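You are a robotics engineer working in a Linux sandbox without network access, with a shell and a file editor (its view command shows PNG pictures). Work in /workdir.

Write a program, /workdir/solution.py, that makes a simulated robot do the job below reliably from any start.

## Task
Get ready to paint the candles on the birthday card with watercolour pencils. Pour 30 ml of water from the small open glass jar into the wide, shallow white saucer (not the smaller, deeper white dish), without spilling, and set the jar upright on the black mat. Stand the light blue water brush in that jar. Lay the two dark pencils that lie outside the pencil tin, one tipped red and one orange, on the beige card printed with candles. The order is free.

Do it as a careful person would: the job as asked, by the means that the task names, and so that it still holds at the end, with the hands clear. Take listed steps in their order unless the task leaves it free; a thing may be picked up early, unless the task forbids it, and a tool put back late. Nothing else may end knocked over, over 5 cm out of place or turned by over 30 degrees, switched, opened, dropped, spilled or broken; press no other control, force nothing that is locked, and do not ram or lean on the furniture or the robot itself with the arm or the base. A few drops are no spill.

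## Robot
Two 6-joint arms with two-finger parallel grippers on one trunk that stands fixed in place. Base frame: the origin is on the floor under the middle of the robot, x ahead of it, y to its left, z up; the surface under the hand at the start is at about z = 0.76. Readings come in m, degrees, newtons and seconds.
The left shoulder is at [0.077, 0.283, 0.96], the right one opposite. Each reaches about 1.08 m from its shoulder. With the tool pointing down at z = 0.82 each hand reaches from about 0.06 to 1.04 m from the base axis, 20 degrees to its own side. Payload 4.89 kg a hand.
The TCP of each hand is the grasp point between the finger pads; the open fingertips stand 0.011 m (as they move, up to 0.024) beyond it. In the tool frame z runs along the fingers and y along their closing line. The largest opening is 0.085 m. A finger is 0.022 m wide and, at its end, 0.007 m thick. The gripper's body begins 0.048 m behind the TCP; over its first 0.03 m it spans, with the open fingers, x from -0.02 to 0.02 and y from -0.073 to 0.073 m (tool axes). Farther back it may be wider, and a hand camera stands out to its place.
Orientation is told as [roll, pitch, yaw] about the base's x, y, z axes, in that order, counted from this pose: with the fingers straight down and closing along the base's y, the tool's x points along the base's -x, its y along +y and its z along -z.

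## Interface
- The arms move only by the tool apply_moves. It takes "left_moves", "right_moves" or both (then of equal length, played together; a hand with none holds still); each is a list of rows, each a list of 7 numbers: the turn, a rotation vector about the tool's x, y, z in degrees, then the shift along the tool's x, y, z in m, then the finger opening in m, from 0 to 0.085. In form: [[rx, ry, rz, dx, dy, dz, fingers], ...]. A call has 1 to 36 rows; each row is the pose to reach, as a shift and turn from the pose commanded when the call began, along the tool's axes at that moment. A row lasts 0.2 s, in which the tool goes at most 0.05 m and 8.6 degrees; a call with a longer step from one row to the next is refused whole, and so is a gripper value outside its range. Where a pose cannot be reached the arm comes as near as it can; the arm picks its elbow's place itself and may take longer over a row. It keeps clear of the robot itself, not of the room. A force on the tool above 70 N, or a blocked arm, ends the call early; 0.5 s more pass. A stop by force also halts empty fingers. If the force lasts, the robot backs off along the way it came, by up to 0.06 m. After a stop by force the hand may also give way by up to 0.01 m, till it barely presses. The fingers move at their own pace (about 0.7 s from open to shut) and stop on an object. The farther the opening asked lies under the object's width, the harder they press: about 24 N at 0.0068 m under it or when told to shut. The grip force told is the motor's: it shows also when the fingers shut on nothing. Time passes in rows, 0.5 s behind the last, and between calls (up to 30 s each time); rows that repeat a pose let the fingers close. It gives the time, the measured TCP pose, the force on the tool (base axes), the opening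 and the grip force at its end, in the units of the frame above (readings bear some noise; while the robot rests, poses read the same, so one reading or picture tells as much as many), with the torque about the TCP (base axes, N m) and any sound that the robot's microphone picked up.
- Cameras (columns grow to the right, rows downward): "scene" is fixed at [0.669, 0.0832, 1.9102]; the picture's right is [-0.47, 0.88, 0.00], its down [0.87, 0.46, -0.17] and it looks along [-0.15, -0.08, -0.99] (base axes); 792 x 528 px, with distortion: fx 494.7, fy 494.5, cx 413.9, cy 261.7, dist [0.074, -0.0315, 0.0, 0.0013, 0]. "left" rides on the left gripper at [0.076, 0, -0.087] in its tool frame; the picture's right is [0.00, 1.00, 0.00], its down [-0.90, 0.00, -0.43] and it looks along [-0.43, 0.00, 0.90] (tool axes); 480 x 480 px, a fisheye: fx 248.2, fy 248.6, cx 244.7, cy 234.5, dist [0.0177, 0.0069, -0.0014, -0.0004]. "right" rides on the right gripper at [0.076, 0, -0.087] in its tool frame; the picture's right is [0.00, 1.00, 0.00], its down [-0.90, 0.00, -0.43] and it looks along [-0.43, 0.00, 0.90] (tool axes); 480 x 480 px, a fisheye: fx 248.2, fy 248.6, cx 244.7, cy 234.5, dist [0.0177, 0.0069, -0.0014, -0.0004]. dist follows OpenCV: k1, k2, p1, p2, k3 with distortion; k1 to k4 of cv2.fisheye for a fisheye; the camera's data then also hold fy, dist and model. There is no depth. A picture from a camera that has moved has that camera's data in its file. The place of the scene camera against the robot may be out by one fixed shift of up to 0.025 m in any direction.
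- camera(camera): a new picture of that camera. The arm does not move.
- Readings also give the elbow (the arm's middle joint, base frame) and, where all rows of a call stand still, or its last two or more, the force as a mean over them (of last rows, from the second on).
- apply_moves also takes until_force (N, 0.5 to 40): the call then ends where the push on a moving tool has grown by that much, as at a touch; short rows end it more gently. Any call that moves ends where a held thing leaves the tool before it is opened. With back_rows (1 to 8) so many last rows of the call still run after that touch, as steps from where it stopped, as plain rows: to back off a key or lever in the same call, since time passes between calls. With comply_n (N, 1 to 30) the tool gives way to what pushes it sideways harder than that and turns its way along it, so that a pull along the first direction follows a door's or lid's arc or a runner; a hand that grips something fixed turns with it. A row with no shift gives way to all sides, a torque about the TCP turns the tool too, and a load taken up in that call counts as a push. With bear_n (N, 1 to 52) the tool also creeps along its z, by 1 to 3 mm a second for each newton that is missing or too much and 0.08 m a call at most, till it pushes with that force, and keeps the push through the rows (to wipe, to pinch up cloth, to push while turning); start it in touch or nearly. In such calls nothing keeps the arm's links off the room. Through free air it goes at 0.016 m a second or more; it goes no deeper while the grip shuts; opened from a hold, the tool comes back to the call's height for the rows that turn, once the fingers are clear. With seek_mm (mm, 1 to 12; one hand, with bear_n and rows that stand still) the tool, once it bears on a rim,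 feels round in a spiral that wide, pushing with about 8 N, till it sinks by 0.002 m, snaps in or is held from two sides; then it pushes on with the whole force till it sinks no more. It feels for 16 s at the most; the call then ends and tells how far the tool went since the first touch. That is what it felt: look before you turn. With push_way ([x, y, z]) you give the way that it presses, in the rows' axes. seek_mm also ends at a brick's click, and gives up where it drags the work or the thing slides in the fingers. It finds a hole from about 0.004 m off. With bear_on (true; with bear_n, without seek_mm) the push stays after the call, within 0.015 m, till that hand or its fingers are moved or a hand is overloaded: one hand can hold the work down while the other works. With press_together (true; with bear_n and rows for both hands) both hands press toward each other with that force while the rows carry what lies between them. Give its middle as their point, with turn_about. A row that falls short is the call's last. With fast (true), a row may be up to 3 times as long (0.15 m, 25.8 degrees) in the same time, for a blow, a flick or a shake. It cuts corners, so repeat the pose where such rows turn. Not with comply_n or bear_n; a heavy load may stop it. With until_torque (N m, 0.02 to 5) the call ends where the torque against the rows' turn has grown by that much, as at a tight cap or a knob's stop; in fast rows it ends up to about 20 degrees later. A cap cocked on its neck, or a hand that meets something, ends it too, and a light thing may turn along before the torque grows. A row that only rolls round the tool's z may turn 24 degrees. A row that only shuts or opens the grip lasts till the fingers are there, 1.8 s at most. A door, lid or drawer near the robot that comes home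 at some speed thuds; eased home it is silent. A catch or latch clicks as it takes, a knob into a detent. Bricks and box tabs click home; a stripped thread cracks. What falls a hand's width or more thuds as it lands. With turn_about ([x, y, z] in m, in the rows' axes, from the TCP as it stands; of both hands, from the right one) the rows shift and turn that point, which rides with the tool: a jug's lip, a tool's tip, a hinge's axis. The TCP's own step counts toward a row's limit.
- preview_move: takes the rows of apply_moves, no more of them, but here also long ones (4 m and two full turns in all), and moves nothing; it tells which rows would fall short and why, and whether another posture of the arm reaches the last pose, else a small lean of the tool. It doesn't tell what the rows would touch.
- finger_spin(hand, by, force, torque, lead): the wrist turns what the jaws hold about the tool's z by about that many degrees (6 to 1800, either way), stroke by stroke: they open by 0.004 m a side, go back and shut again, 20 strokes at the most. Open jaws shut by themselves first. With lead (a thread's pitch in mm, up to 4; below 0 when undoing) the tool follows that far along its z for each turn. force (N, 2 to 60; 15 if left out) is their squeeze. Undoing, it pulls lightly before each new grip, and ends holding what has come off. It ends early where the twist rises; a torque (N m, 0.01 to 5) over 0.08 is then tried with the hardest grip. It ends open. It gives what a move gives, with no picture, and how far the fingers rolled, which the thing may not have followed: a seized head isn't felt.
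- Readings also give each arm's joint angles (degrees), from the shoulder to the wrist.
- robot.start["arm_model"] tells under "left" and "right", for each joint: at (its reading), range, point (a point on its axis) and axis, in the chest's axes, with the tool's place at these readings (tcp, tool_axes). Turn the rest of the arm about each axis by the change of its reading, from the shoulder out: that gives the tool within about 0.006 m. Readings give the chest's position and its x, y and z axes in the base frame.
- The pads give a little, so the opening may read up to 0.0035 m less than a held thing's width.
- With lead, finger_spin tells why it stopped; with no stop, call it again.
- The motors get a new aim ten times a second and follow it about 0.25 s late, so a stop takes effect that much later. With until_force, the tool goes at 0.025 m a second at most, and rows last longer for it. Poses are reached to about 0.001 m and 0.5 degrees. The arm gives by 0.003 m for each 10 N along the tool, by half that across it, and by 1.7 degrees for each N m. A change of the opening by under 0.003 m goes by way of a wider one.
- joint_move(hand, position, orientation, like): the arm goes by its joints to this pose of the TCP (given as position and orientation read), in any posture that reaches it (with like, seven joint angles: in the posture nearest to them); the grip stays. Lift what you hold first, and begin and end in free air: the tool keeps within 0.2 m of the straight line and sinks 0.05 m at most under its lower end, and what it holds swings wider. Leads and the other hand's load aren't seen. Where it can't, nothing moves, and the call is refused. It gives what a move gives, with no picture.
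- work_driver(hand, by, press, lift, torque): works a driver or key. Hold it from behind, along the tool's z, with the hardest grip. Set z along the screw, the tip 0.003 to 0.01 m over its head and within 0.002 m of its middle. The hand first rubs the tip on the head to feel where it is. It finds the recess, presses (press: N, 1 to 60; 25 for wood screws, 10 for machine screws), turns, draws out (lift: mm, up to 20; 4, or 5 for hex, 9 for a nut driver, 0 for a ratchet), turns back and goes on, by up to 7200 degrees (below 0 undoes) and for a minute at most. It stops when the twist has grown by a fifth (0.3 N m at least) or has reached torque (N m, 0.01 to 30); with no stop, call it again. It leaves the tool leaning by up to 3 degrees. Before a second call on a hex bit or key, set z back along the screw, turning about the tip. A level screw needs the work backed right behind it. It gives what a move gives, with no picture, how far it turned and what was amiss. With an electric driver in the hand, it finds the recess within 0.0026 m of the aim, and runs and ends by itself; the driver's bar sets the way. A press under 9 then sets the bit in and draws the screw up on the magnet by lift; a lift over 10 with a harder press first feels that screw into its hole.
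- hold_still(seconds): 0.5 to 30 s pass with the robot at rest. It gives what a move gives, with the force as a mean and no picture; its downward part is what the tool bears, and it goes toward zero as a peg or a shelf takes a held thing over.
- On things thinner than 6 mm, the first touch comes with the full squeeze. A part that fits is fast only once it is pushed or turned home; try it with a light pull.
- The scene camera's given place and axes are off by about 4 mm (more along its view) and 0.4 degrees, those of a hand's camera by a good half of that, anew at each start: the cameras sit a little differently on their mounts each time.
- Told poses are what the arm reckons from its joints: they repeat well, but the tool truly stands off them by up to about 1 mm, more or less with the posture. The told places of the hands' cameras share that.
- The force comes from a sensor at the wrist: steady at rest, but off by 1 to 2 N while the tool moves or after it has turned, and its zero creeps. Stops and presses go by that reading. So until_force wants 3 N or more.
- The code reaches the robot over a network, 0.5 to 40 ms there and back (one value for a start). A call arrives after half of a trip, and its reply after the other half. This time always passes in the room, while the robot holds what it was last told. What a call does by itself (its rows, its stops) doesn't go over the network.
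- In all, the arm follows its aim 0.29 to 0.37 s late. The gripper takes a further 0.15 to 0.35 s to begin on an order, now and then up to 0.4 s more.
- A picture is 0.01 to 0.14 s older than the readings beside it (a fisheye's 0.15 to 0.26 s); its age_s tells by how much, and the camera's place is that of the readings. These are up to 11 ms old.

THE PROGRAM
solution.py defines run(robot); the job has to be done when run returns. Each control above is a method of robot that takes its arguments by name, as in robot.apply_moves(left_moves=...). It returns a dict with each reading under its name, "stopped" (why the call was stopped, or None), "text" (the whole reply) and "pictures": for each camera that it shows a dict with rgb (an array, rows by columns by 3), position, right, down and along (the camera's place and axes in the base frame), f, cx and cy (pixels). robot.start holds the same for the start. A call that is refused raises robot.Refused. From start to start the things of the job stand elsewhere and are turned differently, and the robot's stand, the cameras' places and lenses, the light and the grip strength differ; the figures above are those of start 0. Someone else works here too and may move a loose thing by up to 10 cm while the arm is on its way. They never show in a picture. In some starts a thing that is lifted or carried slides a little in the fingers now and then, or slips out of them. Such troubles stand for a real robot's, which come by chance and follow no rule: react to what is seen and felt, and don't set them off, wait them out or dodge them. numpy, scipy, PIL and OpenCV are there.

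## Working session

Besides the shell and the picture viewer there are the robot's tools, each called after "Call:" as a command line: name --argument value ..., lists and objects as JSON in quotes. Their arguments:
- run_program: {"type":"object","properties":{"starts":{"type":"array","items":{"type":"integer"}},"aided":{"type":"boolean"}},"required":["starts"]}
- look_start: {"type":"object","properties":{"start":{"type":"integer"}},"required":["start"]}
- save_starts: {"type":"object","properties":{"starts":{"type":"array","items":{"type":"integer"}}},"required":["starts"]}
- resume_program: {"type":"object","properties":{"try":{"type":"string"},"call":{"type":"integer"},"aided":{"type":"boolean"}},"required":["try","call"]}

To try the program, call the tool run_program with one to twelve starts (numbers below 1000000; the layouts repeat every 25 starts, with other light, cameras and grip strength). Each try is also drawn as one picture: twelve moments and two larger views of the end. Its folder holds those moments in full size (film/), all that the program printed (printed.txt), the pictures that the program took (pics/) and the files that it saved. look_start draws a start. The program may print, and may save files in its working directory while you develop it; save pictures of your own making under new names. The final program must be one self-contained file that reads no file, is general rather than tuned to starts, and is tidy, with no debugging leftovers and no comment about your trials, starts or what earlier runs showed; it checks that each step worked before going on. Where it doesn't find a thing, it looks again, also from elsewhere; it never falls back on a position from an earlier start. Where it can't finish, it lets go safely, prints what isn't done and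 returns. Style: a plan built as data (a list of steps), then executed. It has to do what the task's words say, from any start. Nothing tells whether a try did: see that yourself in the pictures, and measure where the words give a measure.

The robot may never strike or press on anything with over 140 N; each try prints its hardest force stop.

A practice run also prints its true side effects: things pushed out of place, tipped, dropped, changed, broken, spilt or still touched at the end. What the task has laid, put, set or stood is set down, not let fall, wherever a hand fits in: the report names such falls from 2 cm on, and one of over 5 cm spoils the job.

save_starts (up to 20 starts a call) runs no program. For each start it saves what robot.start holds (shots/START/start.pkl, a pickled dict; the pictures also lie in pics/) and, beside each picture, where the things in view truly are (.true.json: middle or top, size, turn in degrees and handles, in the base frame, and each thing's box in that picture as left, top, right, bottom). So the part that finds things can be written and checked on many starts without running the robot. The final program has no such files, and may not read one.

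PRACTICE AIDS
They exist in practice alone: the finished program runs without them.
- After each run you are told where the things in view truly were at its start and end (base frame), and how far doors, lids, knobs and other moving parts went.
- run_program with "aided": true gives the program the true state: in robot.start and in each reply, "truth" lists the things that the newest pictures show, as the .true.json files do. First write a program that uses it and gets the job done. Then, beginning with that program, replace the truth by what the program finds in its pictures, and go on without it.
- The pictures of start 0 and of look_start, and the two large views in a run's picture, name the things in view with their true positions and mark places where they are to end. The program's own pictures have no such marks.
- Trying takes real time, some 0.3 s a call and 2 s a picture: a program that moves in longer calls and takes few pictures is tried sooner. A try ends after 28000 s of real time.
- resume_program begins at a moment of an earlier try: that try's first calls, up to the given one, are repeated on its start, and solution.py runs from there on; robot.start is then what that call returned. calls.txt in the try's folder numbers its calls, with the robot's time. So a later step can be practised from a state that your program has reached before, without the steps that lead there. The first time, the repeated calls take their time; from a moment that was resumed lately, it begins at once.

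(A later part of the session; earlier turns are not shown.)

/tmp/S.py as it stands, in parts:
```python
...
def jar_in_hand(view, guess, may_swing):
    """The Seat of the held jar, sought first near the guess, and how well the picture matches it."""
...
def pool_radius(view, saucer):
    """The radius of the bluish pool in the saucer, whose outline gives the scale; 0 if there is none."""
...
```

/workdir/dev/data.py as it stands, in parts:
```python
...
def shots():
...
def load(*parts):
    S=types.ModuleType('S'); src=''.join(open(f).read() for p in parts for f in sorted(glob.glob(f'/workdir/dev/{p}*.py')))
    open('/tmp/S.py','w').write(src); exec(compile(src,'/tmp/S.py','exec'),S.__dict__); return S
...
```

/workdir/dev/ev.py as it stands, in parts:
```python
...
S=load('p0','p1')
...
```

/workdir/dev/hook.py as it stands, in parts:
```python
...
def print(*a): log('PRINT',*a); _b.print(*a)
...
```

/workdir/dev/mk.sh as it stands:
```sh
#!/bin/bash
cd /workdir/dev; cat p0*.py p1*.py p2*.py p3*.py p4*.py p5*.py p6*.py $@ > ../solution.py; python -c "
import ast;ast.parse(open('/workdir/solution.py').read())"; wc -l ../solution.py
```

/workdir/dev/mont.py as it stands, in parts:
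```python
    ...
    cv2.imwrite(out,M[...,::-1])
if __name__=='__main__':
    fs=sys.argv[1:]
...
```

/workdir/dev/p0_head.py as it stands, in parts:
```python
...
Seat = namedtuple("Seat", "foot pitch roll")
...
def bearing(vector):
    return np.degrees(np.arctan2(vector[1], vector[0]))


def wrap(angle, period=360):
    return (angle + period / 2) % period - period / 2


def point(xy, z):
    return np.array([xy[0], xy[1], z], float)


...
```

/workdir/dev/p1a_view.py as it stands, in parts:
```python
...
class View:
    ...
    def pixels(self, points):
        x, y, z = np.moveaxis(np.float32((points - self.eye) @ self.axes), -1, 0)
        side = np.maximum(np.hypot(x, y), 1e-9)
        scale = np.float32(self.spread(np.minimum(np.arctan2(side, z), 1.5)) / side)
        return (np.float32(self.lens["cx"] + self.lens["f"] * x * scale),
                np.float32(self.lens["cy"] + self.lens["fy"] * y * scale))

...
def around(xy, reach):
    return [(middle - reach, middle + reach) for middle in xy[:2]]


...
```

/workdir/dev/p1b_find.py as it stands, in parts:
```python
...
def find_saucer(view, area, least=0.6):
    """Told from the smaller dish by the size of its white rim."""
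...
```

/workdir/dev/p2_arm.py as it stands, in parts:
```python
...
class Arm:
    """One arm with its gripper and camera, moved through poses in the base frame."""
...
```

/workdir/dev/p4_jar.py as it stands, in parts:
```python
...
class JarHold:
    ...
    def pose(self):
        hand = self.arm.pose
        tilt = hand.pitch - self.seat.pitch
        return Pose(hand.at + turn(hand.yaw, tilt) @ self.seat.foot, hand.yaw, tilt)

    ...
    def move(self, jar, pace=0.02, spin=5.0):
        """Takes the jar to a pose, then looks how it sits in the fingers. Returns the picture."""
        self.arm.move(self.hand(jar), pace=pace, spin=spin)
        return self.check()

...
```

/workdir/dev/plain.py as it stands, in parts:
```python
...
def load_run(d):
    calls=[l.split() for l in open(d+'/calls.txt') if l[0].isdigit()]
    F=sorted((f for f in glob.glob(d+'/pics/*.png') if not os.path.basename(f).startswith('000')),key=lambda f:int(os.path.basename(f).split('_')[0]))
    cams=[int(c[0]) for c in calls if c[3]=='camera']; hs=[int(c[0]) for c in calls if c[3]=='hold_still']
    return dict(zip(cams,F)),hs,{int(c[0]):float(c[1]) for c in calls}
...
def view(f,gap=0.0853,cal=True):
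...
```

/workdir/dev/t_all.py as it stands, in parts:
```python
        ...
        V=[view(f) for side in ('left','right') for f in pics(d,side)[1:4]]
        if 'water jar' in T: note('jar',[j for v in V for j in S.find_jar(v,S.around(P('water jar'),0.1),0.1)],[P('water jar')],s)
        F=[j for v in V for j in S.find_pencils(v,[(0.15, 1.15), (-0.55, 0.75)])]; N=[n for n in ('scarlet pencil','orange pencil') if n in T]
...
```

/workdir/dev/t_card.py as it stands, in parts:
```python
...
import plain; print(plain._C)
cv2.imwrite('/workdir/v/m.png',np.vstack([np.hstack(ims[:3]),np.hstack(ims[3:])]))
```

```bash
cd /workdir; for r in 030_start48 031_start47 038_start47 039_start49 040_start47; do echo "== $r"; wc -l runs/$r/solution.py; tail -30 runs/$r/solution.py; cat runs/$r/printed.txt | cut -c1-400| head -20; done
```

```text
== 030_start48
1388 runs/030_start48/solution.py
    for _ in range(ATTEMPTS):
        if attempt(desk, step.check):
            return True
        attempt(desk, step.action)
    return bool(attempt(desk, step.check))


def execute(plan, desk):
    """Works through the plan. Returns the steps that could not be done."""
    undone = []
    for step in plan:
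        if step not in undone and (any(need in undone for need in step.needs) or not achieve(desk, step)):
            undone.append(step)
    return undone


def run(robot):
    desk = Desk(robot)
    undone = execute(make_plan(), desk)
    attempt(desk, lambda desk: desk.use(None))
    for step in undone:
        print(f"Not done: {step.goal}")
    if not undone:
        print(f"Done; about {desk.poured:.0f} ml poured.")


def run(robot):
    side='right' if robot.start['right_finger_gap']<0.08 else 'left'
    a=Arm(robot,side); a.opening=0.0; print('start pitch',a.pose.pitch)
    a.move(a.pose._replace(at=np.array([0.45,0.0,0.92]))); a.move(a.pose._replace(pitch=85),spin=3); robot.hold_still(seconds=6); print(a.gap)
start pitch -25.399999999999995
0.0723
== 031_start47
1388 runs/031_start47/solution.py
    for _ in range(ATTEMPTS):
        if attempt(desk, step.check):
            return True
        attempt(desk, step.action)
    return bool(attempt(desk, step.check))


def execute(plan, desk):
    """Works through the plan. Returns the steps that could not be done."""
    undone = []
    for step in plan:
        if step not in undone and (any(need in undone for need in step.needs) or not achieve(desk, step)):
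            undone.append(step)
    return undone


def run(robot):
    desk = Desk(robot)
    undone = execute(make_plan(), desk)
    attempt(desk, lambda desk: desk.use(None))
    for step in undone:
        print(f"Not done: {step.goal}")
    if not undone:
        print(f"Done; about {desk.poured:.0f} ml poured.")


def run(robot):
    side='right' if robot.start['right_finger_gap']<0.08 else 'left'
    a=Arm(robot,side); a.opening=0.0; print('start pitch',a.pose.pitch)
    a.move(a.pose._replace(at=np.array([0.45,0.0,0.92]))); a.move(a.pose._replace(pitch=85),spin=3); robot.hold_still(seconds=6); print(a.gap)
start pitch -24.700033129493814
0.0724
== 038_start47
1395 runs/038_start47/solution.py
def execute(plan, desk):
    """Works through the plan. Returns the steps that could not be done."""
    undone = []
    for step in plan:
        if step not in undone and (any(need in undone for need in step.needs) or not achieve(desk, step)):
            undone.append(step)
    return undone


def run(robot):
    desk = Desk(robot)
    undone = execute(make_plan(), desk)
    attempt(desk, lambda desk: desk.use(None))
    for step in undone:
        print(f"Not done: {step.goal}")
    if not undone:
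        print(f"Done; about {desk.poured:.0f} ml poured.")


def run(robot):
    side='right' if robot.start['right_finger_gap']<0.08 else 'left'
    a=Arm(robot,side); a.opening=0.0
    saucer=np.array([0.575,-0.24] if side=='right' else [0.675,-0.14]); yaw=a.pose.yaw; out=[]
    def go(t,spin):
        a.move(jar_hand(pouring(saucer,yaw,t),-25),pace=0.005,spin=spin); out.append(a.reading[side+'_orientation'][1]+25)
    for t,spin in ((15,2),(30,1),(40,0.6),(45,0.3),(49.7,0.22)): go(t,spin)
    robot.hold_still(seconds=3)
    for t,spin in ((45,0.25),(30,1),(0,3)): go(t,spin)
    print(np.round(out,1))
    a.move(a.pose._replace(at=np.array([0.45,0.0,0.92]))); a.move(a.pose._replace(pitch=85),spin=3); robot.hold_still(seconds=6)
[14.9 29.4 39.9 45.1 49.8 45.  30.   0. ]
== 039_start49
1395 runs/039_start49/solution.py
def execute(plan, desk):
    """Works through the plan. Returns the steps that could not be done."""
    undone = []
    for step in plan:
        if step not in undone and (any(need in undone for need in step.needs) or not achieve(desk, step)):
            undone.append(step)
    return undone


def run(robot):
    desk = Desk(robot)
    undone = execute(make_plan(), desk)
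    attempt(desk, lambda desk: desk.use(None))
    for step in undone:
        print(f"Not done: {step.goal}")
    if not undone:
        print(f"Done; about {desk.poured:.0f} ml poured.")


def run(robot):
    side='right' if robot.start['right_finger_gap']<0.08 else 'left'
    a=Arm(robot,side); a.opening=0.0
    saucer=np.array([0.575,-0.24] if side=='right' else [0.675,-0.14]); yaw=a.pose.yaw; out=[]
    def go(t,spin):
        a.move(jar_hand(pouring(saucer,yaw,t),-25),pace=0.005,spin=spin); out.append(a.reading[side+'_orientation'][1]+25)
    for t,spin in ((15,2),(30,1),(40,0.6),(45,0.3),(49.7,0.22)): go(t,spin)
    robot.hold_still(seconds=3)
    for t,spin in ((45,0.25),(30,1),(0,3)): go(t,spin)
    print(np.round(out,1))
    a.move(a.pose._replace(at=np.array([0.45,0.0,0.92]))); a.move(a.pose._replace(pitch=85),spin=3); robot.hold_still(seconds=6)
[15.4 30.  40.1 45.1 49.8 45.2 30.1  0.1]
== 040_start47
1402 runs/040_start47/solution.py


def run(robot):
    desk = Desk(robot)
    undone = execute(make_plan(), desk)
    attempt(desk, lambda desk: desk.use(None))
    for step in undone:
        print(f"Not done: {step.goal}")
    if not undone:
        print(f"Done; about {desk.poured:.0f} ml poured.")


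def run(robot):
    import pickle
    side='right' if robot.start['right_finger_gap']<0.08 else 'left'
    a=Arm(robot,side); a.opening=0.0
    b=Arm(robot,'left')
    saucer=np.array([0.575,-0.24]); yaw=a.pose.yaw; out=[]
    try:
        b.move(Pose(np.array([0.66,0.1,1.0]),0,0)); b.move(Pose(np.array([0.64,0.02,0.84]),75,-10))
    except Trouble as e: print(e)
    def snap(t):
        out.append((t,a.reading[side+'_orientation'][1]+25,a.reading['t'],robot.camera(camera=side)['pictures'][side],robot.camera(camera='left')['pictures']['left'],a.reading['text']))
    def go(t,spin):
        a.move(jar_hand(pouring(saucer,yaw,t),-25),pace=0.005,spin=spin); snap(t)
    go(15,2); go(30,2)
    for t,spin in ((40,1.2),(45,0.6),(46,.3),(47,.3),(48,.3),(49,.3),(50,.3),(51,.3),(52,.3)):
        go(t,spin)
        for s in (1,4): a.reading=robot.hold_still(seconds=s); snap(t)
    pickle.dump(out,open('seq.pkl','wb'))
```

```bash
cd /workdir/dev; cat t_gauge3.py; cat ev.py; grep -l . ../runs/041_start*/printed.txt | xargs tail -n 3
```

```text
from plain import *
for s in (49,48,24,46,20,22,21,47,23,45):
    d=f'/workdir/runs/029_start{s}'; F,hs,T=load_run(d); h=hs[0]; N=sorted(F)
    n=next(b for a,b in zip(N,N[1:]) if a>h and b-a>3); o=[]
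    for k in (N[6],n):
        v=view(F[k]); sa=S.find_saucer(v,S.around(v.tcp,0.15))
        o.append(round(float(np.interp(S.pool_radius(v,sa[0]),[0.032,0.0408,0.043,0.047],[0,23.5,30,41])),1) if sa else None)
    print(s,o)
import sys,time; sys.path.insert(0,'/workdir/dev')
from data import *; from mont import mont
S=load('p0','p1')
def rep(F,t,per=360):
    c=np.array(t.get('centre',t.get('top'))[:2])
    if not F: return 'none'
    f=F[0]; e=(f.at-c)*1000
    o=[g.score for g in F if S.distance(g.at,c)>0.03]
    return '%4.0f %4.0f %4.0f s%.2f/%.2f'%(*e,S.wrap(f.angle-t.get('yaw',0),per),f.score,max(o+[0]))
==> ../runs/041_start100/printed.txt <==
Done; about 32 ml poured.

==> ../runs/041_start1001/printed.txt <==
Not done: stand the water brush in the jar
Not done: lay one pencil on the card
Not done: lay both pencils on the card

==> ../runs/041_start10010/printed.txt <==
Done; about 30 ml poured.

==> ../runs/041_start11011/printed.txt <==
Done; about 29 ml poured.

==> ../runs/041_start2002/printed.txt <==
Done; about 29 ml poured.

==> ../runs/041_start3003/printed.txt <==
Done; about 27 ml poured.

==> ../runs/041_start4004/printed.txt <==
Done; about 29 ml poured.

==> ../runs/041_start5005/printed.txt <==
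Done; about 29 ml poured.

==> ../runs/041_start6006/printed.txt <==
Done; about 29 ml poured.

==> ../runs/041_start7007/printed.txt <==
Done; about 32 ml poured.

==> ../runs/041_start8008/printed.txt <==
Done; about 27 ml poured.

==> ../runs/041_start9009/printed.txt <==
Done; about 30 ml poured.
```

Call:
save_starts --starts '[20,21,22,23,24]'

```text
shots/20: start.pkl, pics/000_scene.true.json, pics/000_right.true.json, pics/000_left.true.json
shots/21: start.pkl, pics/000_scene.true.json, pics/000_right.true.json, pics/000_left.true.json
shots/22: start.pkl, pics/000_scene.true.json, pics/000_right.true.json, pics/000_left.true.json
shots/23: start.pkl, pics/000_scene.true.json, pics/000_right.true.json, pics/000_left.true.json
shots/24: start.pkl, pics/000_scene.true.json, pics/000_right.true.json, pics/000_left.true.json
```

```bash
cd /workdir/dev; cat data.py; cat > t_rel.py <<'E'
from plain import *
import pickle
from multiprocessing import Pool
TR={int(m['id'][4:-1]):m['truth'] for m in shots()}
def hand(v):
    Q=v.tool_axes; return S.bearing(Q[:,1])-90, S.bearing([-Q[2,2],Q[2,0]]), np.degrees(np.arcsin(Q[2,1]))
def one(d):
    s=int(d.split('start')[1])
    try:
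        F,hs,T=load_run(d); h=hs[0]; N=sorted(F)
        n=next(b for a,b in zip(N,N[1:]) if a>h and b-a>3)
        v=view(F[n]); sa=S.find_saucer(v,S.around(v.tcp,0.15))
        ml=float(np.interp(S.pool_radius(v,sa[0]),[0.032,0.0408,0.043,0.047],[0,23.5,30,41]))
        g=[b for a,b in zip(N,N[1:]) if b<h and b-a>3][-1]
        vg=view(F[g],0.073); vp=view(F[h+1],0.073)
        seat=S.Seat(np.array([0.002,0,-0.022]),-25.,0.)
        st=[S.jar_in_hand(view(F[k],0.073),seat,True)[0] for k in N if g<=k<=h+9]
        jy=TR[s%25]['water jar']['yaw']
        return dict(d=d[-14:],s=s,ml=ml,side=F[g].split('_')[-1][0],jy=jy,gy=hand(vg)[0],gp=hand(vg)[1],py=hand(vp)[0],pp=hand(vp)[1],pr=hand(vp)[2],
            foot=np.median([x.foot for x in st],0)*1000,sp=np.median([x.pitch for x in st]),sr=np.median([x.roll for x in st]),jz=TR[s%25]['water jar']['centre'][2],jt=TR[s%25]['water jar']['tilt'])
    except Exception as e: return dict(d=d,err=repr(e))
if __name__=='__main__':
    D=sorted(glob.glob('/workdir/runs/029_*')+glob.glob('/workdir/runs/04[12]_*'))
    R=Pool(6).map(one,D); pickle.dump(R,open('rel.pkl','wb'))
    for r in sorted(R,key=lambda r:r.get('ml',0)):
        if 'err' in r: print(r); continue
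        print('%6d L%2d %s ml %.1f rel %5.0f gy %4.0f gp %.1f py %4.0f pp %.1f pr %.1f'%(r['s'],r['s']%25,r['side'],r['ml'],S.wrap(r['jy']-r['gy']),r['gy'],r['gp'],r['py'],r['pp'],r['pr']),np.round(r['foot'],1),'sp %.1f sr %.1f'%(r['sp'],r['sr']),r['jz'],r['jt'])
E
nproc; time python t_rel.py
```

```text
import pickle,glob,cv2,numpy as np,os
def metas(*pats):
    for d in sorted(sum((glob.glob('/workdir/runs/'+p) for p in pats),[])):
        try: M=pickle.load(open(d+'/meta.pkl','rb'))
        except Exception: continue
        F=sorted((f for f in glob.glob(d+'/pics/*.png') if not os.path.basename(f).startswith('000')),key=lambda f:int(os.path.basename(f).split('_')[0]))
        for m,f in zip(M,F):
            assert m['cam'] in os.path.basename(f)
            m['file']=f; m['dir']=d; m['id']=d.split('/')[-1].replace('_start','s')+':%d'%m['n']; yield m
def rgb(m): return np.ascontiguousarray(cv2.imread(m['file'])[...,::-1])
def pic(m): return dict(m['pic'],rgb=rgb(m))
import json,types,sys
from scipy.spatial.transform import Rotation
def shots():
    for i in range(20):
        d=pickle.load(open(f'/workdir/shots/{i}/start.pkl','rb')); T={}
        for c in ('scene','left','right'):
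            for t in json.load(open(f'/workdir/shots/{i}/pics/000_{c}.true.json'))['things']:
                if t['name']!='craft mat' or 'top' in t: T.setdefault(t['name'],t)
        for c in ('left','right','scene'):
            yield dict(id=f'shot{i}{c[0]}',cam=c,tag='shot' if c!='scene' else 'scene',truth=T,file=f'/workdir/shots/{i}/pics/000_{c}.png',dir=f'shot{i}',n=0,
                reading={k:v for k,v in d.items() if k.startswith(c+'_')},pic={k:v for k,v in d['pictures'][c].items() if k!='rgb'})
def load(*parts):
    S=types.ModuleType('S'); src=''.join(open(f).read() for p in parts for f in sorted(glob.glob(f'/workdir/dev/{p}*.py')))
    open('/tmp/S.py','w').write(src); exec(compile(src,'/tmp/S.py','exec'),S.__dict__); return S
class FakeArm:
    def __init__(s,m,wb=(1,1,1),off=np.zeros(3)):
        s.side=c=m['cam']; s.reading=r=m['reading']; s.gap=r[c+'_finger_gap']; s.white_balance=np.float32(wb); s.camera_offset=off
    def measured(s):
        return np.array(s.reading[s.side+'_position']),Rotation.from_euler('xyz',s.reading[s.side+'_orientation'],degrees=True).as_matrix()@np.diag([-1.,1,-1])

_CAL={}
def views(S,M):
    """yield (m, view) with calibration from the same run's mid picture"""
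    M=list(M)
    for m in M:
        if m['cam']=='scene': continue
        k=(m['dir'],m['cam'])
        if k not in _CAL:
            if m['tag']=='shot':
                v=S.View(pic(m),FakeArm(m)); g=S.colour_gains(v); _CAL[k]=(g if abs(np.log(g[0]/g[2]))<0.16 else np.ones(3),np.zeros(3))
            else:
                ref=[r for r in metas(os.path.basename(m['dir'])) if r['cam']==m['cam']]; ref=ref[1:3] if os.path.basename(m['dir'])<'009' else ref[0:2]
                v=[S.View(pic(r),FakeArm(r)) for r in ref]; _CAL[k]=(S.colour_gains(v[0]),S.camera_shift(v))
        yield m,S.View(pic(m),FakeArm(m,*_CAL[k]))
def old(d):
    for f in sorted(glob.glob(f'/workdir/runs/{d}/*.pkl')):
        r=pickle.load(open(f,'rb'))
        if 'right' not in r['pictures']: continue
        p=r['pictures']['right']; C=np.array([p['right'],p['down'],p['along']]).T; a=np.radians(25.45)
        Q=C@np.array([[0,1,0],[-np.cos(a),0,-np.sin(a)],[-np.sin(a),0,np.cos(a)]]); tcp=np.array(p['position'])-Q@[0.076,0,-0.0863]
        m=dict(cam='right',id=d+f[-16:],tag=os.path.basename(f).split('_')[1].split('.')[0],truth={t['name']:t for t in r['truth']},
               reading=dict(right_position=tcp,right_finger_gap=0.073,right_orientation=Rotation.from_matrix(Q@np.diag([-1.,1,-1])).as_euler('xyz',degrees=True)))
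        yield m,p
2
{'d': '/workdir/runs/029_start20', 'err': 'KeyError(20)'}
{'d': '/workdir/runs/029_start21', 'err': 'KeyError(21)'}
{'d': '/workdir/runs/029_start22', 'err': 'KeyError(22)'}
{'d': '/workdir/runs/029_start23', 'err': 'KeyError(23)'}
{'d': '/workdir/runs/029_start24', 'err': 'KeyError(24)'}
{'d': '/workdir/runs/029_start45', 'err': 'KeyError(20)'}
{'d': '/workdir/runs/029_start46', 'err': 'KeyError(21)'}
{'d': '/workdir/runs/029_start47', 'err': 'KeyError(22)'}
{'d': '/workdir/runs/029_start48', 'err': 'KeyError(23)'}
{'d': '/workdir/runs/029_start49', 'err': 'KeyError(24)'}
  9009 L 9 r ml 26.6 rel   -45 gy   15 gp -25.1 py   10 pp 24.5 pr 0.2 [  1.9   0.1 -22.8] sp -25.2 sr 0.0 0.788 0
  8008 L 8 r ml 27.1 rel   165 gy   20 gp -24.9 py   -2 pp 24.8 pr -0.0 [  0.5   1.1 -18.7] sp -25.2 sr -0.5 0.789 0
  3003 L 3 r ml 27.3 rel   133 gy   60 gp -24.9 py   -0 pp 24.5 pr -0.2 [  2.5  -0.2 -21.6] sp -25.0 sr -0.2 0.788 0
  1001 L 1 l ml 27.6 rel   -91 gy  -15 gp -24.9 py   13 pp 24.9 pr -0.1 [ -0.2   0.3 -20.7] sp -24.2 sr 0.5 0.788 0
 13013 L13 r ml 28.4 rel   -26 gy   10 gp -24.9 py   -0 pp 25.0 pr 0.1 [  1.6   0.3 -19.6] sp -25.2 sr 0.2 0.788 0
  4004 L 4 r ml 28.5 rel   110 gy   10 gp -24.7 py   -1 pp 24.9 pr -0.2 [  0.1   0.1 -20.1] sp -24.5 sr 0.2 0.788 0
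  5005 L 5 r ml 28.9 rel  -141 gy   40 gp -24.8 py    5 pp 27.3 pr 0.2 [  1.6  -0.9 -22.4] sp -24.5 sr -3.0 0.788 0
  6006 L 6 r ml 29.1 rel    26 gy  -10 gp -24.9 py   -1 pp 24.9 pr -0.1 [  2.8  -0.3 -21.5] sp -25.0 sr -0.2 0.788 0
  1001 L 1 l ml 29.2 rel  -111 gy    5 gp -24.9 py   13 pp 24.7 pr 0.1 [  1.1   0.1 -21. ] sp -24.6 sr 0.0 0.788 0
  2002 L 2 r ml 29.2 rel   -34 gy   60 gp -25.2 py    4 pp 25.7 pr 0.2 [  2.5  -1.3 -21.3] sp -24.1 sr -3.0 0.788 0
 11011 L11 l ml 29.3 rel   134 gy   55 gp -24.8 py   22 pp 24.7 pr 0.1 [  1.5   0.3 -21.3] sp -25.0 sr 0.8 0.788 0
 15015 L15 r ml 29.5 rel   -68 gy   10 gp -24.8 py   -0 pp 24.6 pr -0.0 [  1.3  -0.3 -22. ] sp -24.8 sr -0.2 0.788 0
 14014 L14 r ml 29.8 rel  -108 gy   20 gp -24.9 py    4 pp 24.5 pr -0.0 [  0.3   0.2 -19.8] sp -25.0 sr 0.2 0.788 0
 16016 L16 r ml 30.0 rel    98 gy   20 gp -25.0 py    4 pp 24.3 pr -0.0 [  4.   -0.9 -21. ] sp -25.2 sr -2.0 0.789 0
 10010 L10 r ml 30.3 rel   157 gy   10 gp -24.9 py    4 pp 25.2 pr -0.2 [  2.3   0.2 -21. ] sp -25.0 sr 0.0 0.788 0
  7007 L 7 r ml 31.7 rel   129 gy    5 gp -25.1 py   -5 pp 24.6 pr -0.1 [  2.5   0.2 -21.2] sp -25.2 sr 0.2 0.788 0
   100 L 0 r ml 31.7 rel    55 gy   15 gp -25.3 py   -0 pp 24.4 pr 0.2 [  4.6   0.7 -22.2] sp -25.5 sr 0.5 0.788 0
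 12012 L12 r ml 33.6 rel    64 gy   15 gp -24.7 py    4 pp 25.3 pr 0.2 [  1.1  -0.2 -21.9] sp -25.0 sr -0.2 0.788 0
real	1m35.798s
user	2m57.839s
sys	0m7.264s
```

```bash
cd /workdir/dev; sed -i 's/for i in range(20):/for i in range(25):/' data.py; cat > t_rel2.py <<'E'
from t_rel import *
if __name__=='__main__':
    R=[r for r in pickle.load(open('rel.pkl','rb')) if 'err' not in r]
    D=sorted(glob.glob('/workdir/runs/029_*')+glob.glob('/workdir/runs/027_*')+glob.glob('/workdir/runs/028_*'))
    R+=Pool(2).map(one,D); pickle.dump(R,open('rel2.pkl','wb'))
    R=[r for r in R if 'err' not in r or print(r)]
    for r in sorted(R,key=lambda r:S.wrap(r['jy']-r['gy'])):
        print('%6d L%2d %s ml %.1f res %.1f rel %5.0f gy %4.0f gp %.1f py %4.0f pp %.1f pr %.1f'%(r['s'],r['s']%25,r['side'],r['ml'],r['ml']-1.77*(r['pp']-r['gp']-49.7),S.wrap(r['jy']-r['gy']),r['gy'],r['gp'],r['py'],r['pp'],r['pr']),np.round(r['foot'],1),'sp %.1f sr %.1f'%(r['sp'],r['sr']),r['jz'],r['jt'])
E
time python t_rel2.py
```

```text
    80 L 5 r ml 28.3 res 28.4 rel  -141 gy   40 gp -25.1 py    5 pp 24.6 pr 0.1 [  1.7  -0.3 -21.5] sp -25.1 sr -0.5 0.788 0
  5005 L 5 r ml 28.9 res 24.5 rel  -141 gy   40 gp -24.8 py    5 pp 27.3 pr 0.2 [  1.6  -0.9 -22.4] sp -24.5 sr -3.0 0.788 0
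    20 L20 l ml 29.2 res 29.6 rel  -140 gy    5 gp -24.9 py   29 pp 24.5 pr -0.1 [  2.7   0.  -23.1] sp -25.0 sr 0.0 0.788 0
    45 L20 l ml 30.8 res 31.4 rel  -140 gy    5 gp -25.0 py   29 pp 24.4 pr 0.0 [  3.2   0.  -21.7] sp -25.0 sr 0.0 0.788 0
    64 L14 r ml 31.6 res 32.1 rel  -113 gy   25 gp -24.9 py    5 pp 24.5 pr 0.2 [  1.9  -0.1 -20.1] sp -25.0 sr -0.2 0.788 0
  1001 L 1 l ml 29.2 res 29.5 rel  -111 gy    5 gp -24.9 py   13 pp 24.7 pr 0.1 [  1.1   0.1 -21. ] sp -24.6 sr 0.0 0.788 0
 14014 L14 r ml 29.8 res 30.3 rel  -108 gy   20 gp -24.9 py    4 pp 24.5 pr -0.0 [  0.3   0.2 -19.8] sp -25.0 sr 0.2 0.788 0
    47 L22 r ml 32.6 res 32.9 rel  -104 gy   15 gp -25.0 py    5 pp 24.5 pr 0.0 [  1.3   0.4 -21.1] sp -24.8 sr 0.5 0.788 0
    22 L22 r ml 30.1 res 29.8 rel  -104 gy   15 gp -25.1 py    5 pp 24.8 pr 0.2 [  1.1   0.1 -20.6] sp -25.0 sr 0.5 0.788 0
    49 L24 l ml 28.0 res 28.2 rel   -96 gy  -10 gp -24.8 py   27 pp 24.8 pr 0.2 [ -0.4  -0.1 -19.9] sp -24.8 sr -0.2 0.788 0
    24 L24 l ml 28.5 res 29.5 rel   -96 gy  -10 gp -25.1 py   27 pp 24.1 pr -0.1 [  2.2   0.1 -22.8] sp -25.2 sr 0.0 0.788 0
  1001 L 1 l ml 27.6 res 27.6 rel   -91 gy  -15 gp -24.9 py   13 pp 24.9 pr -0.1 [ -0.2   0.3 -20.7] sp -24.2 sr 0.5 0.788 0
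    76 L 1 l ml 31.3 res 30.4 rel   -91 gy  -15 gp -24.9 py   13 pp 25.3 pr 0.1 [  0.8   0.  -21.6] sp -25.0 sr 0.0 0.788 0
    67 L17 l ml 30.6 res 29.4 rel   -88 gy  -10 gp -24.9 py  -44 pp 25.4 pr -0.0 [  0.5  -0.5 -21.4] sp -24.8 sr -0.5 0.788 0
 15015 L15 r ml 29.5 res 29.9 rel   -68 gy   10 gp -24.8 py   -0 pp 24.6 pr -0.0 [  1.3  -0.3 -22. ] sp -24.8 sr -0.2 0.788 0
    65 L15 r ml 29.7 res 29.9 rel   -68 gy   10 gp -24.9 py   -1 pp 24.7 pr -0.2 [  1.6   0.  -22. ] sp -24.8 sr 0.0 0.788 0
    68 L18 r ml 29.4 res 29.6 rel   -66 gy   40 gp -24.9 py    9 pp 24.7 pr -0.1 [ -1.5   0.2 -20.8] sp -25.0 sr 0.0 0.788 0
    59 L 9 r ml 28.2 res 28.1 rel   -45 gy   15 gp -25.1 py   10 pp 24.6 pr -0.3 [  0.1  -0.1 -21.4] sp -25.0 sr -0.2 0.788 0
    84 L 9 r ml 29.8 res 29.9 rel   -45 gy   15 gp -25.0 py   10 pp 24.7 pr -0.4 [  1.1   0.1 -22.1] sp -25.2 sr 0.0 0.788 0
  9009 L 9 r ml 26.6 res 26.9 rel   -45 gy   15 gp -25.1 py   10 pp 24.5 pr 0.2 [  1.9   0.1 -22.8] sp -25.2 sr 0.0 0.788 0
  2002 L 2 r ml 29.2 res 27.0 rel   -34 gy   60 gp -25.2 py    4 pp 25.7 pr 0.2 [  2.5  -1.3 -21.3] sp -24.1 sr -3.0 0.788 0
    77 L 2 r ml 26.5 res 26.7 rel   -34 gy   60 gp -25.3 py    4 pp 24.3 pr 0.2 [  2.8  -0.  -22.8] sp -25.2 sr 0.0 0.788 0
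    63 L13 r ml 30.7 res 31.3 rel   -26 gy   10 gp -24.9 py   -0 pp 24.4 pr -0.2 [  2.6  -0.1 -19.9] sp -25.2 sr -0.2 0.788 0
    88 L13 r ml 30.8 res 30.4 rel   -26 gy   10 gp -24.8 py   -1 pp 25.1 pr -0.1 [  1.4   0.5 -20. ] sp -24.8 sr 0.0 0.788 0
 13013 L13 r ml 28.4 res 28.0 rel   -26 gy   10 gp -24.9 py   -0 pp 25.0 pr 0.1 [  1.6   0.3 -19.6] sp -25.2 sr 0.2 0.788 0
    56 L 6 r ml 31.3 res 31.1 rel    21 gy   -5 gp -25.3 py   -2 pp 24.5 pr -0.1 [  3.1   0.1 -23.5] sp -25.2 sr 0.0 0.788 0
  6006 L 6 r ml 29.1 res 28.9 rel    26 gy  -10 gp -24.9 py   -1 pp 24.9 pr -0.1 [  2.8  -0.3 -21.5] sp -25.0 sr -0.2 0.788 0
    46 L21 r ml 29.2 res 29.5 rel    42 gy   15 gp -25.1 py    5 pp 24.5 pr 0.2 [  1.1   0.1 -21.6] sp -25.2 sr 0.0 0.788 0
    21 L21 r ml 31.2 res 30.7 rel    42 gy   15 gp -24.9 py    5 pp 25.0 pr 0.0 [  2.    0.1 -20.9] sp -24.8 sr 0.2 0.788 0
   100 L 0 r ml 31.7 res 31.7 rel    55 gy   15 gp -25.3 py   -0 pp 24.4 pr 0.2 [  4.6   0.7 -22.2] sp -25.5 sr 0.5 0.788 0
    75 L 0 r ml 30.9 res 31.2 rel    55 gy   15 gp -24.9 py   -0 pp 24.6 pr -0.1 [  3.   -0.2 -21.2] sp -25.0 sr -0.2 0.788 0
    87 L12 r ml 28.0 res 27.7 rel    64 gy   15 gp -24.9 py    5 pp 25.0 pr -0.2 [  0.7   0.1 -21.3] sp -25.0 sr 0.0 0.788 0
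 12012 L12 r ml 33.6 res 33.1 rel    64 gy   15 gp -24.7 py    4 pp 25.3 pr 0.2 [  1.1  -0.2 -21.9] sp -25.0 sr -0.2 0.788 0
    62 L12 r ml 28.7 res 29.3 rel    64 gy   15 gp -24.8 py    5 pp 24.5 pr 0.1 [  1.   -0.  -19.8] sp -25.0 sr 0.2 0.788 0
    23 L23 r ml 29.2 res 28.7 rel    68 gy   35 gp -25.0 py    4 pp 24.9 pr -0.1 [  3.6   0.1 -22.3] sp -25.2 sr -0.2 0.788 0
    48 L23 r ml 27.7 res 28.2 rel    88 gy   15 gp -25.3 py    4 pp 24.1 pr -0.1 [  0.6   0.3 -21.2] sp -25.5 sr 0.0 0.788 0
 16016 L16 r ml 30.0 res 30.8 rel    98 gy   20 gp -25.0 py    4 pp 24.3 pr -0.0 [  4.   -0.9 -21. ] sp -25.2 sr -2.0 0.789 0
    79 L 4 r ml 31.0 res 30.2 rel   110 gy   10 gp -25.1 py   -1 pp 25.1 pr -0.2 [  1.5   0.  -21.5] sp -25.0 sr 0.0 0.788 0
  4004 L 4 r ml 28.5 res 28.7 rel   110 gy   10 gp -24.7 py   -1 pp 24.9 pr -0.2 [  0.1   0.1 -20.1] sp -24.5 sr 0.2 0.788 0
    85 L10 r ml 29.5 res 29.6 rel   127 gy   40 gp -25.0 py    4 pp 24.7 pr 0.0 [  1.4   0.4 -21.6] sp -25.0 sr 0.2 0.788 0
    57 L 7 r ml 29.5 res 28.8 rel   129 gy    5 gp -24.9 py   -6 pp 25.2 pr 0.1 [  1.7   0.2 -20.7] sp -24.5 sr 0.2 0.788 0
    82 L 7 r ml 28.5 res 28.6 rel   129 gy    5 gp -25.0 py   -5 pp 24.7 pr 0.1 [  3.2   0.8 -21.8] sp -24.8 sr 0.8 0.788 0
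  7007 L 7 r ml 31.7 res 31.7 rel   129 gy    5 gp -25.1 py   -5 pp 24.6 pr -0.1 [  2.5   0.2 -21.2] sp -25.2 sr 0.2 0.788 0
  3003 L 3 r ml 27.3 res 27.9 rel   133 gy   60 gp -24.9 py   -0 pp 24.5 pr -0.2 [  2.5  -0.2 -21.6] sp -25.0 sr -0.2 0.788 0
    61 L11 l ml 28.1 res 28.6 rel   134 gy   55 gp -24.9 py   22 pp 24.5 pr -0.1 [  1.9   0.1 -21.8] sp -25.2 sr 0.0 0.788 0
 11011 L11 l ml 29.3 res 29.6 rel   134 gy   55 gp -24.8 py   22 pp 24.7 pr 0.1 [  1.5   0.3 -21.3] sp -25.0 sr 0.8 0.788 0
    78 L 3 r ml 23.0 res 22.4 rel   153 gy   40 gp -25.3 py   -0 pp 24.7 pr -0.0 [  1.3   0.  -22. ] sp -24.5 sr -0.2 0.788 0
 10010 L10 r ml 30.3 res 29.6 rel   157 gy   10 gp -24.9 py    4 pp 25.2 pr -0.2 [  2.3   0.2 -21. ] sp -25.0 sr 0.0 0.788 0
    60 L10 r ml 27.9 res 28.3 rel   157 gy   10 gp -25.0 py    4 pp 24.4 pr 0.2 [  3.6  -0.2 -22. ] sp -25.0 sr -0.8 0.788 0
    83 L 8 r ml 29.0 res 29.5 rel   160 gy   25 gp -25.0 py   -2 pp 24.4 pr -0.0 [  1.1   0.2 -19.4] sp -25.0 sr -1.2 0.789 0
  8008 L 8 r ml 27.1 res 27.2 rel   165 gy   20 gp -24.9 py   -2 pp 24.8 pr -0.0 [  0.5   1.1 -18.7] sp -25.2 sr -0.5 0.789 0
    58 L 8 r ml 29.9 res 29.1 rel   165 gy   20 gp -25.0 py   -2 pp 25.2 pr 0.1 [  5.    1.2 -21. ] sp -25.0 sr -0.2 0.789 0
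real	1m25.106s
user	2m22.373s
sys	0m7.077s
```

```bash
cd /workdir/dev; cat > t_see.py <<'E'
from plain import *
d='/workdir/runs/042_start12012'; F,hs,T=load_run(d); h=hs[0]
N=[n for n in sorted(F) if h-12<=n<=h+16]
N=[h-11,h-3,h+1,h+5,h+7,h+9,h+11,h+13]
ims=[cv2.imread(F[n]) for n in N]
for i,n in zip(ims,N): cv2.putText(i,str(n-h),(5,20),0,0.7,(0,255,255),2)
cv2.imwrite('/workdir/v/m.png',np.vstack([np.hstack(ims[:4]),np.hstack(ims[4:])]))
E
python t_see.py
```

```text
(no output)
```

View /workdir/v/m.png

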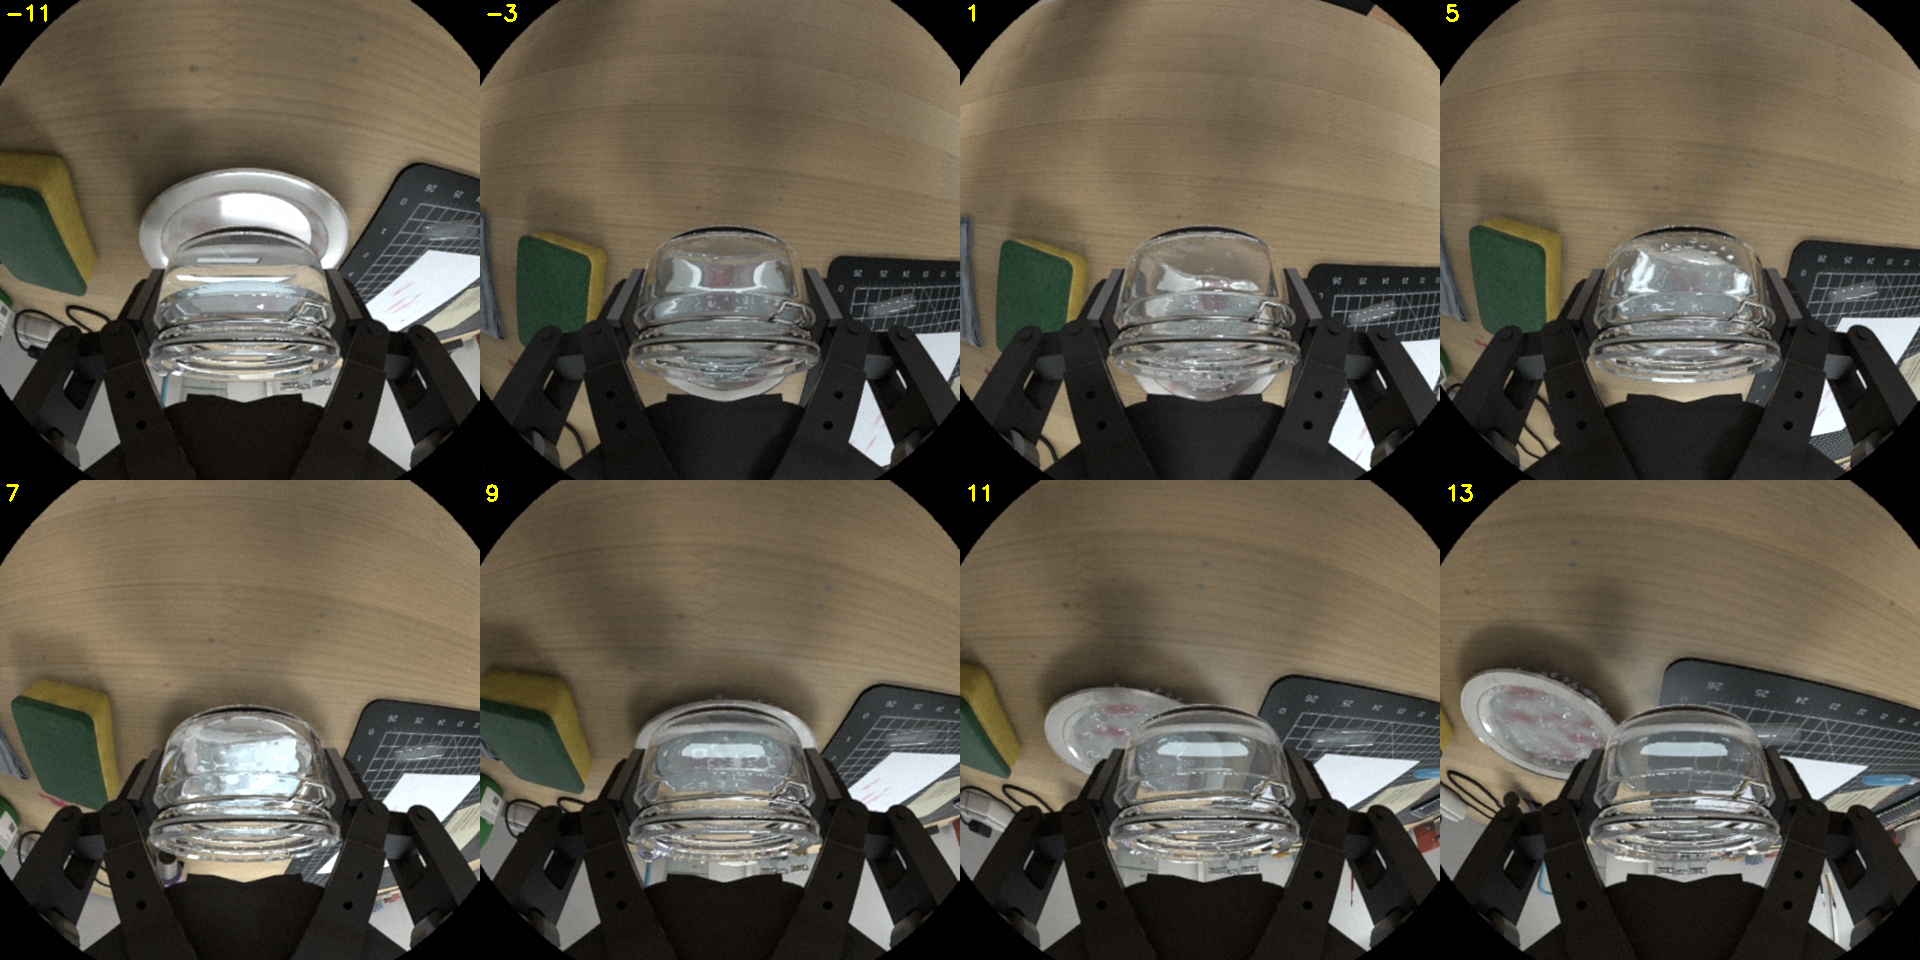

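```bash
cd /workdir/dev; cat > t_see.py <<'E'
from plain import *
ims=[]
for s in (12012,13013,14014):
    d=f'/workdir/runs/042_start{s}'; F,hs,T=load_run(d); h=hs[0]; N=sorted(F)
    n=next(b for a,b in zip(N,N[1:]) if a>h and b-a>3)
    a=cv2.resize(cv2.imread(F[h+13])[140:340,0:200],None,fx=3,fy=3,interpolation=cv2.INTER_CUBIC)
    v=view(F[n]); sa=S.find_saucer(v,S.around(v.tcp,0.15))[0]; u,w=map(int,v.pixels(S.point(sa.at,0.77)))
    b=cv2.resize(cv2.imread(F[n])[max(w-100,0):max(w-100,0)+200,u-100:u+100],None,fx=3,fy=3,interpolation=cv2.INTER_CUBIC)
    cv2.putText(a,str(s),(5,20),0,0.7,(0,255,255),2); ims.append(np.vstack([a,b]))
cv2.imwrite('/workdir/v/m.png',np.hstack(ims))
E
python t_see.py; cat > dump.py <<'E'


def run(robot):
    side='right' if robot.start['right_finger_gap']<0.08 else 'left'
    a=Arm(robot,side); a.opening=0.0; print('start pitch',a.pose.pitch)
    a.move(a.pose._replace(at=np.array([0.45,0.0,0.92]))); a.move(a.pose._replace(pitch=85),spin=3); robot.hold_still(seconds=6); print(a.gap)
E
./mk.sh dump.py
```

```text
1397 ../solution.py
```

View /workdir/v/m.png

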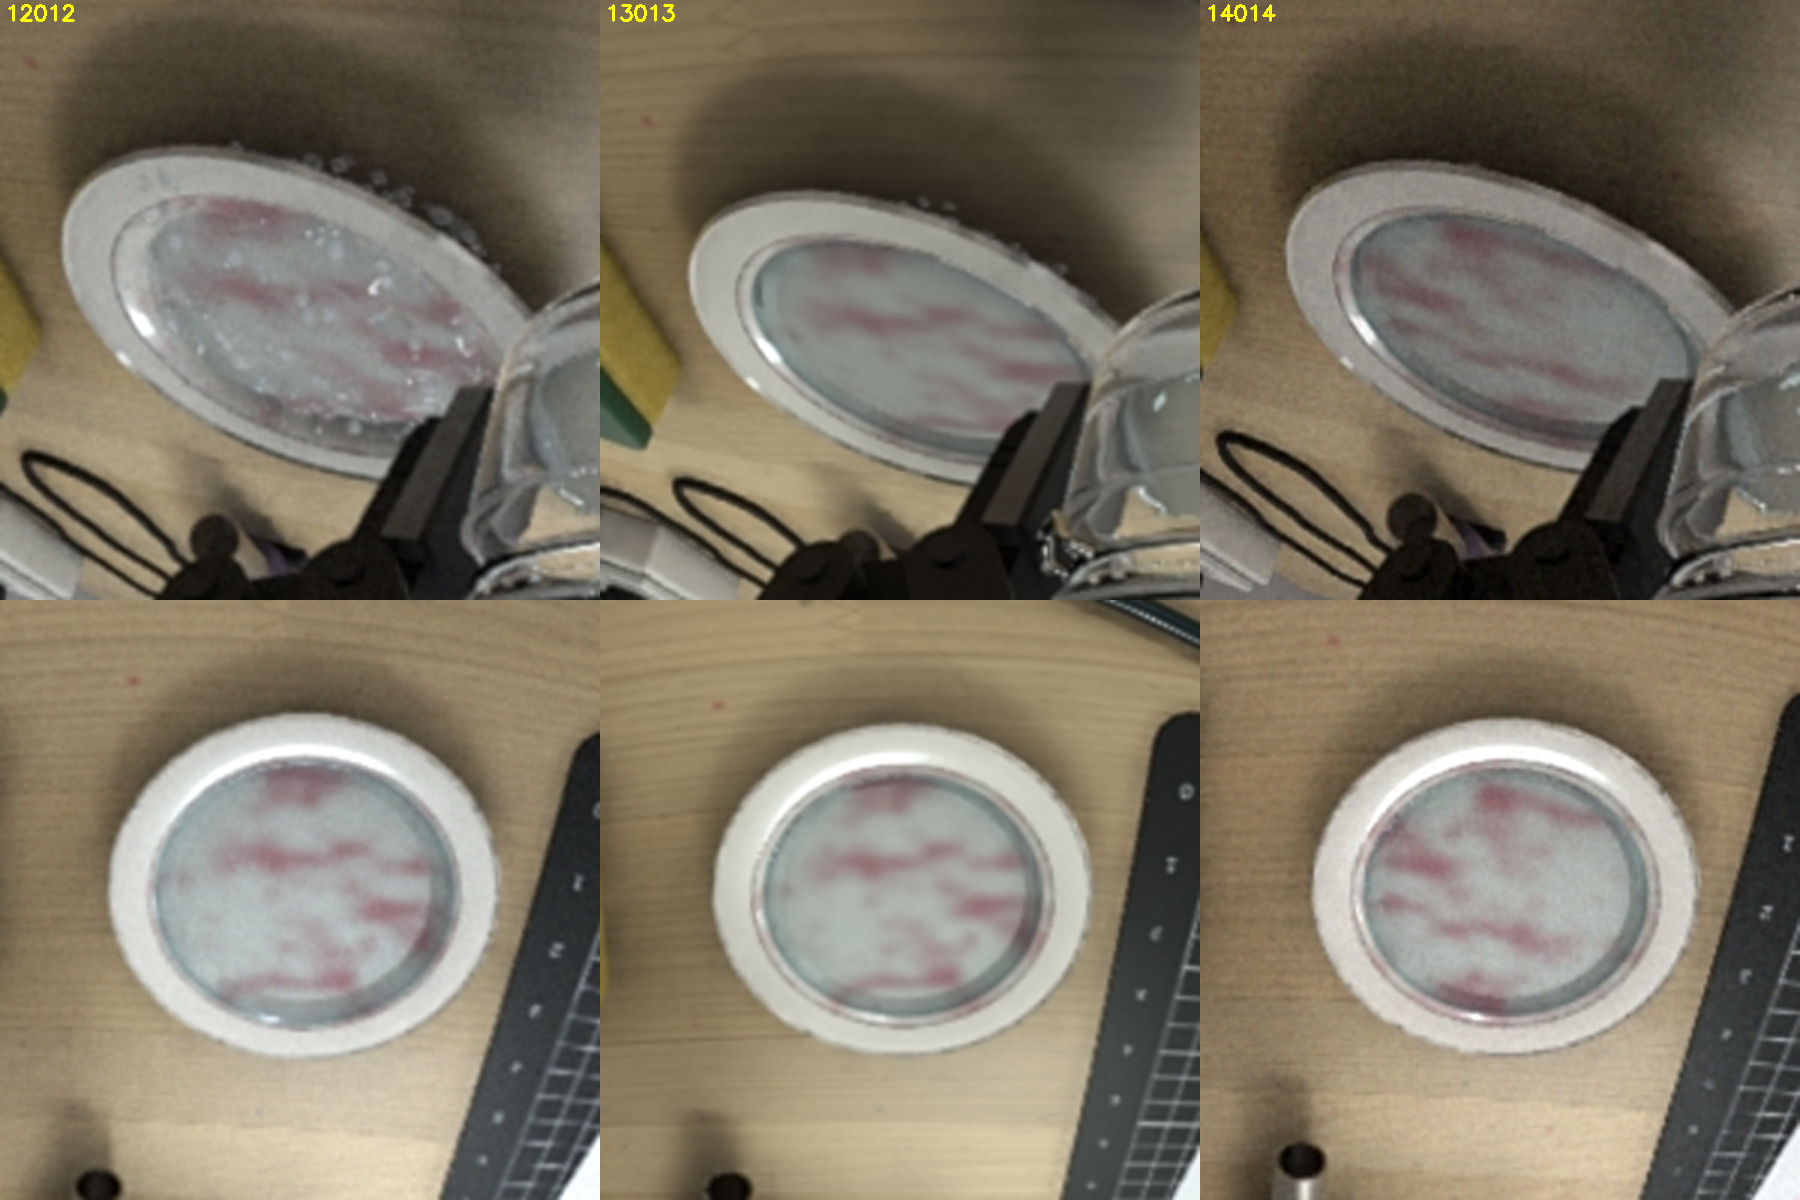

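Call:
resume_program --try "042_start12012" --call 70

```text
start 12012: the program ran to its end; ended at 129 s after 4 calls; force stops 0; side effects: water jar tipped; spilled 35 ml or g; water jar is still touched; something was spilt; picture: runs/044_start12012/film.png
truly, at the start (base frame, m): water jar middle [0.976, -0.027, 0.788], turned 79.0 degrees; mixing saucer middle [0.625, -0.24, 0.768], turned -90.0 degrees; craft mat top [0.788, 0.187, 0.762], turned -90.0 degrees; water brush middle [0.662, 0.123, 0.769], turned -82.0 degrees; scarlet pencil middle [0.455, 0.367, 0.763], turned 16.0 degrees; birthday card middle [0.8, 0.135, 0.763], its own corners [[0.681, 0.184, 0.763], [0.707, 0.046, 0.763], [0.919, 0.086, 0.763], [0.893, 0.223, 0.763]], 100% lying open; orange pencil middle [0.46, 0.089, 0.763], turned 82.0 degrees; brush cap middle [0.6, -0.107, 0.768], turned 10.0 degrees; lemon pencil middle [0.688, 0.414, 0.769], turned -119.0 degrees; yellow pencil middle [0.695, 0.41, 0.769], turned -119.0 degrees; cherry pencil middle [0.717, 0.397, 0.769], turned -119.0 degrees; magenta pencil middle [0.724, 0.393, 0.769], turned -119.0 degrees; crimson pencil middle [0.731, 0.39, 0.769], turned -119.0 degrees; violet pencil middle [0.738, 0.385, 0.769], turned -119.0 degrees; indigo pencil middle [0.745, 0.381, 0.769], turned -119.0 degrees; cobalt pencil middle [0.754, 0.379, 0.769], turned -119.0 degrees
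truly, at the end (base frame, m): water jar middle [0.453, 0.0, 0.917], turned 115.0 degrees; mixing saucer middle [0.625, -0.24, 0.768], turned -90.0 degrees; craft mat top [0.788, 0.187, 0.762], turned -90.0 degrees; water brush middle [0.662, 0.123, 0.769], turned -82.0 degrees; scarlet pencil middle [0.455, 0.367, 0.763], turned 16.0 degrees; birthday card middle [0.8, 0.135, 0.763], its own corners [[0.681, 0.184, 0.763], [0.707, 0.046, 0.763], [0.919, 0.086, 0.763], [0.893, 0.223, 0.763]], 100% lying open; orange pencil middle [0.46, 0.089, 0.763], turned 82.0 degrees; brush cap middle [0.6, -0.107, 0.768], turned 10.0 degrees; scrap paper middle [0.741, -0.042, 0.763], its own corners [[0.64, 0.038, 0.763], [0.627, -0.102, 0.763], [0.843, -0.121, 0.763], [0.855, 0.018, 0.763]], 100% lying open; craft mat middle [0.789, 0.187, 0.761], turned -90.0 degrees; sponge middle [0.61, -0.37, 0.776]; lemon pencil middle [0.688, 0.414, 0.769], turned -119.0 degrees; pencil tin lid middle [0.675, 0.665, 0.763], turned -86.0 degrees; yellow pencil middle [0.695, 0.41, 0.769], turned -119.0 degrees
truly, parts that move: small spray bottle trigger turns from 0 (shut) to 20 (open) degrees: -0 at the start, -0 to -0 on the way, -0 at the end; heat tool switch slides from 0 (shut) to 12 (open) mm: 0 at the start, 0 to 0 on the way, 0 at the end
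start pitch -24.500131722201456
0.0732
```

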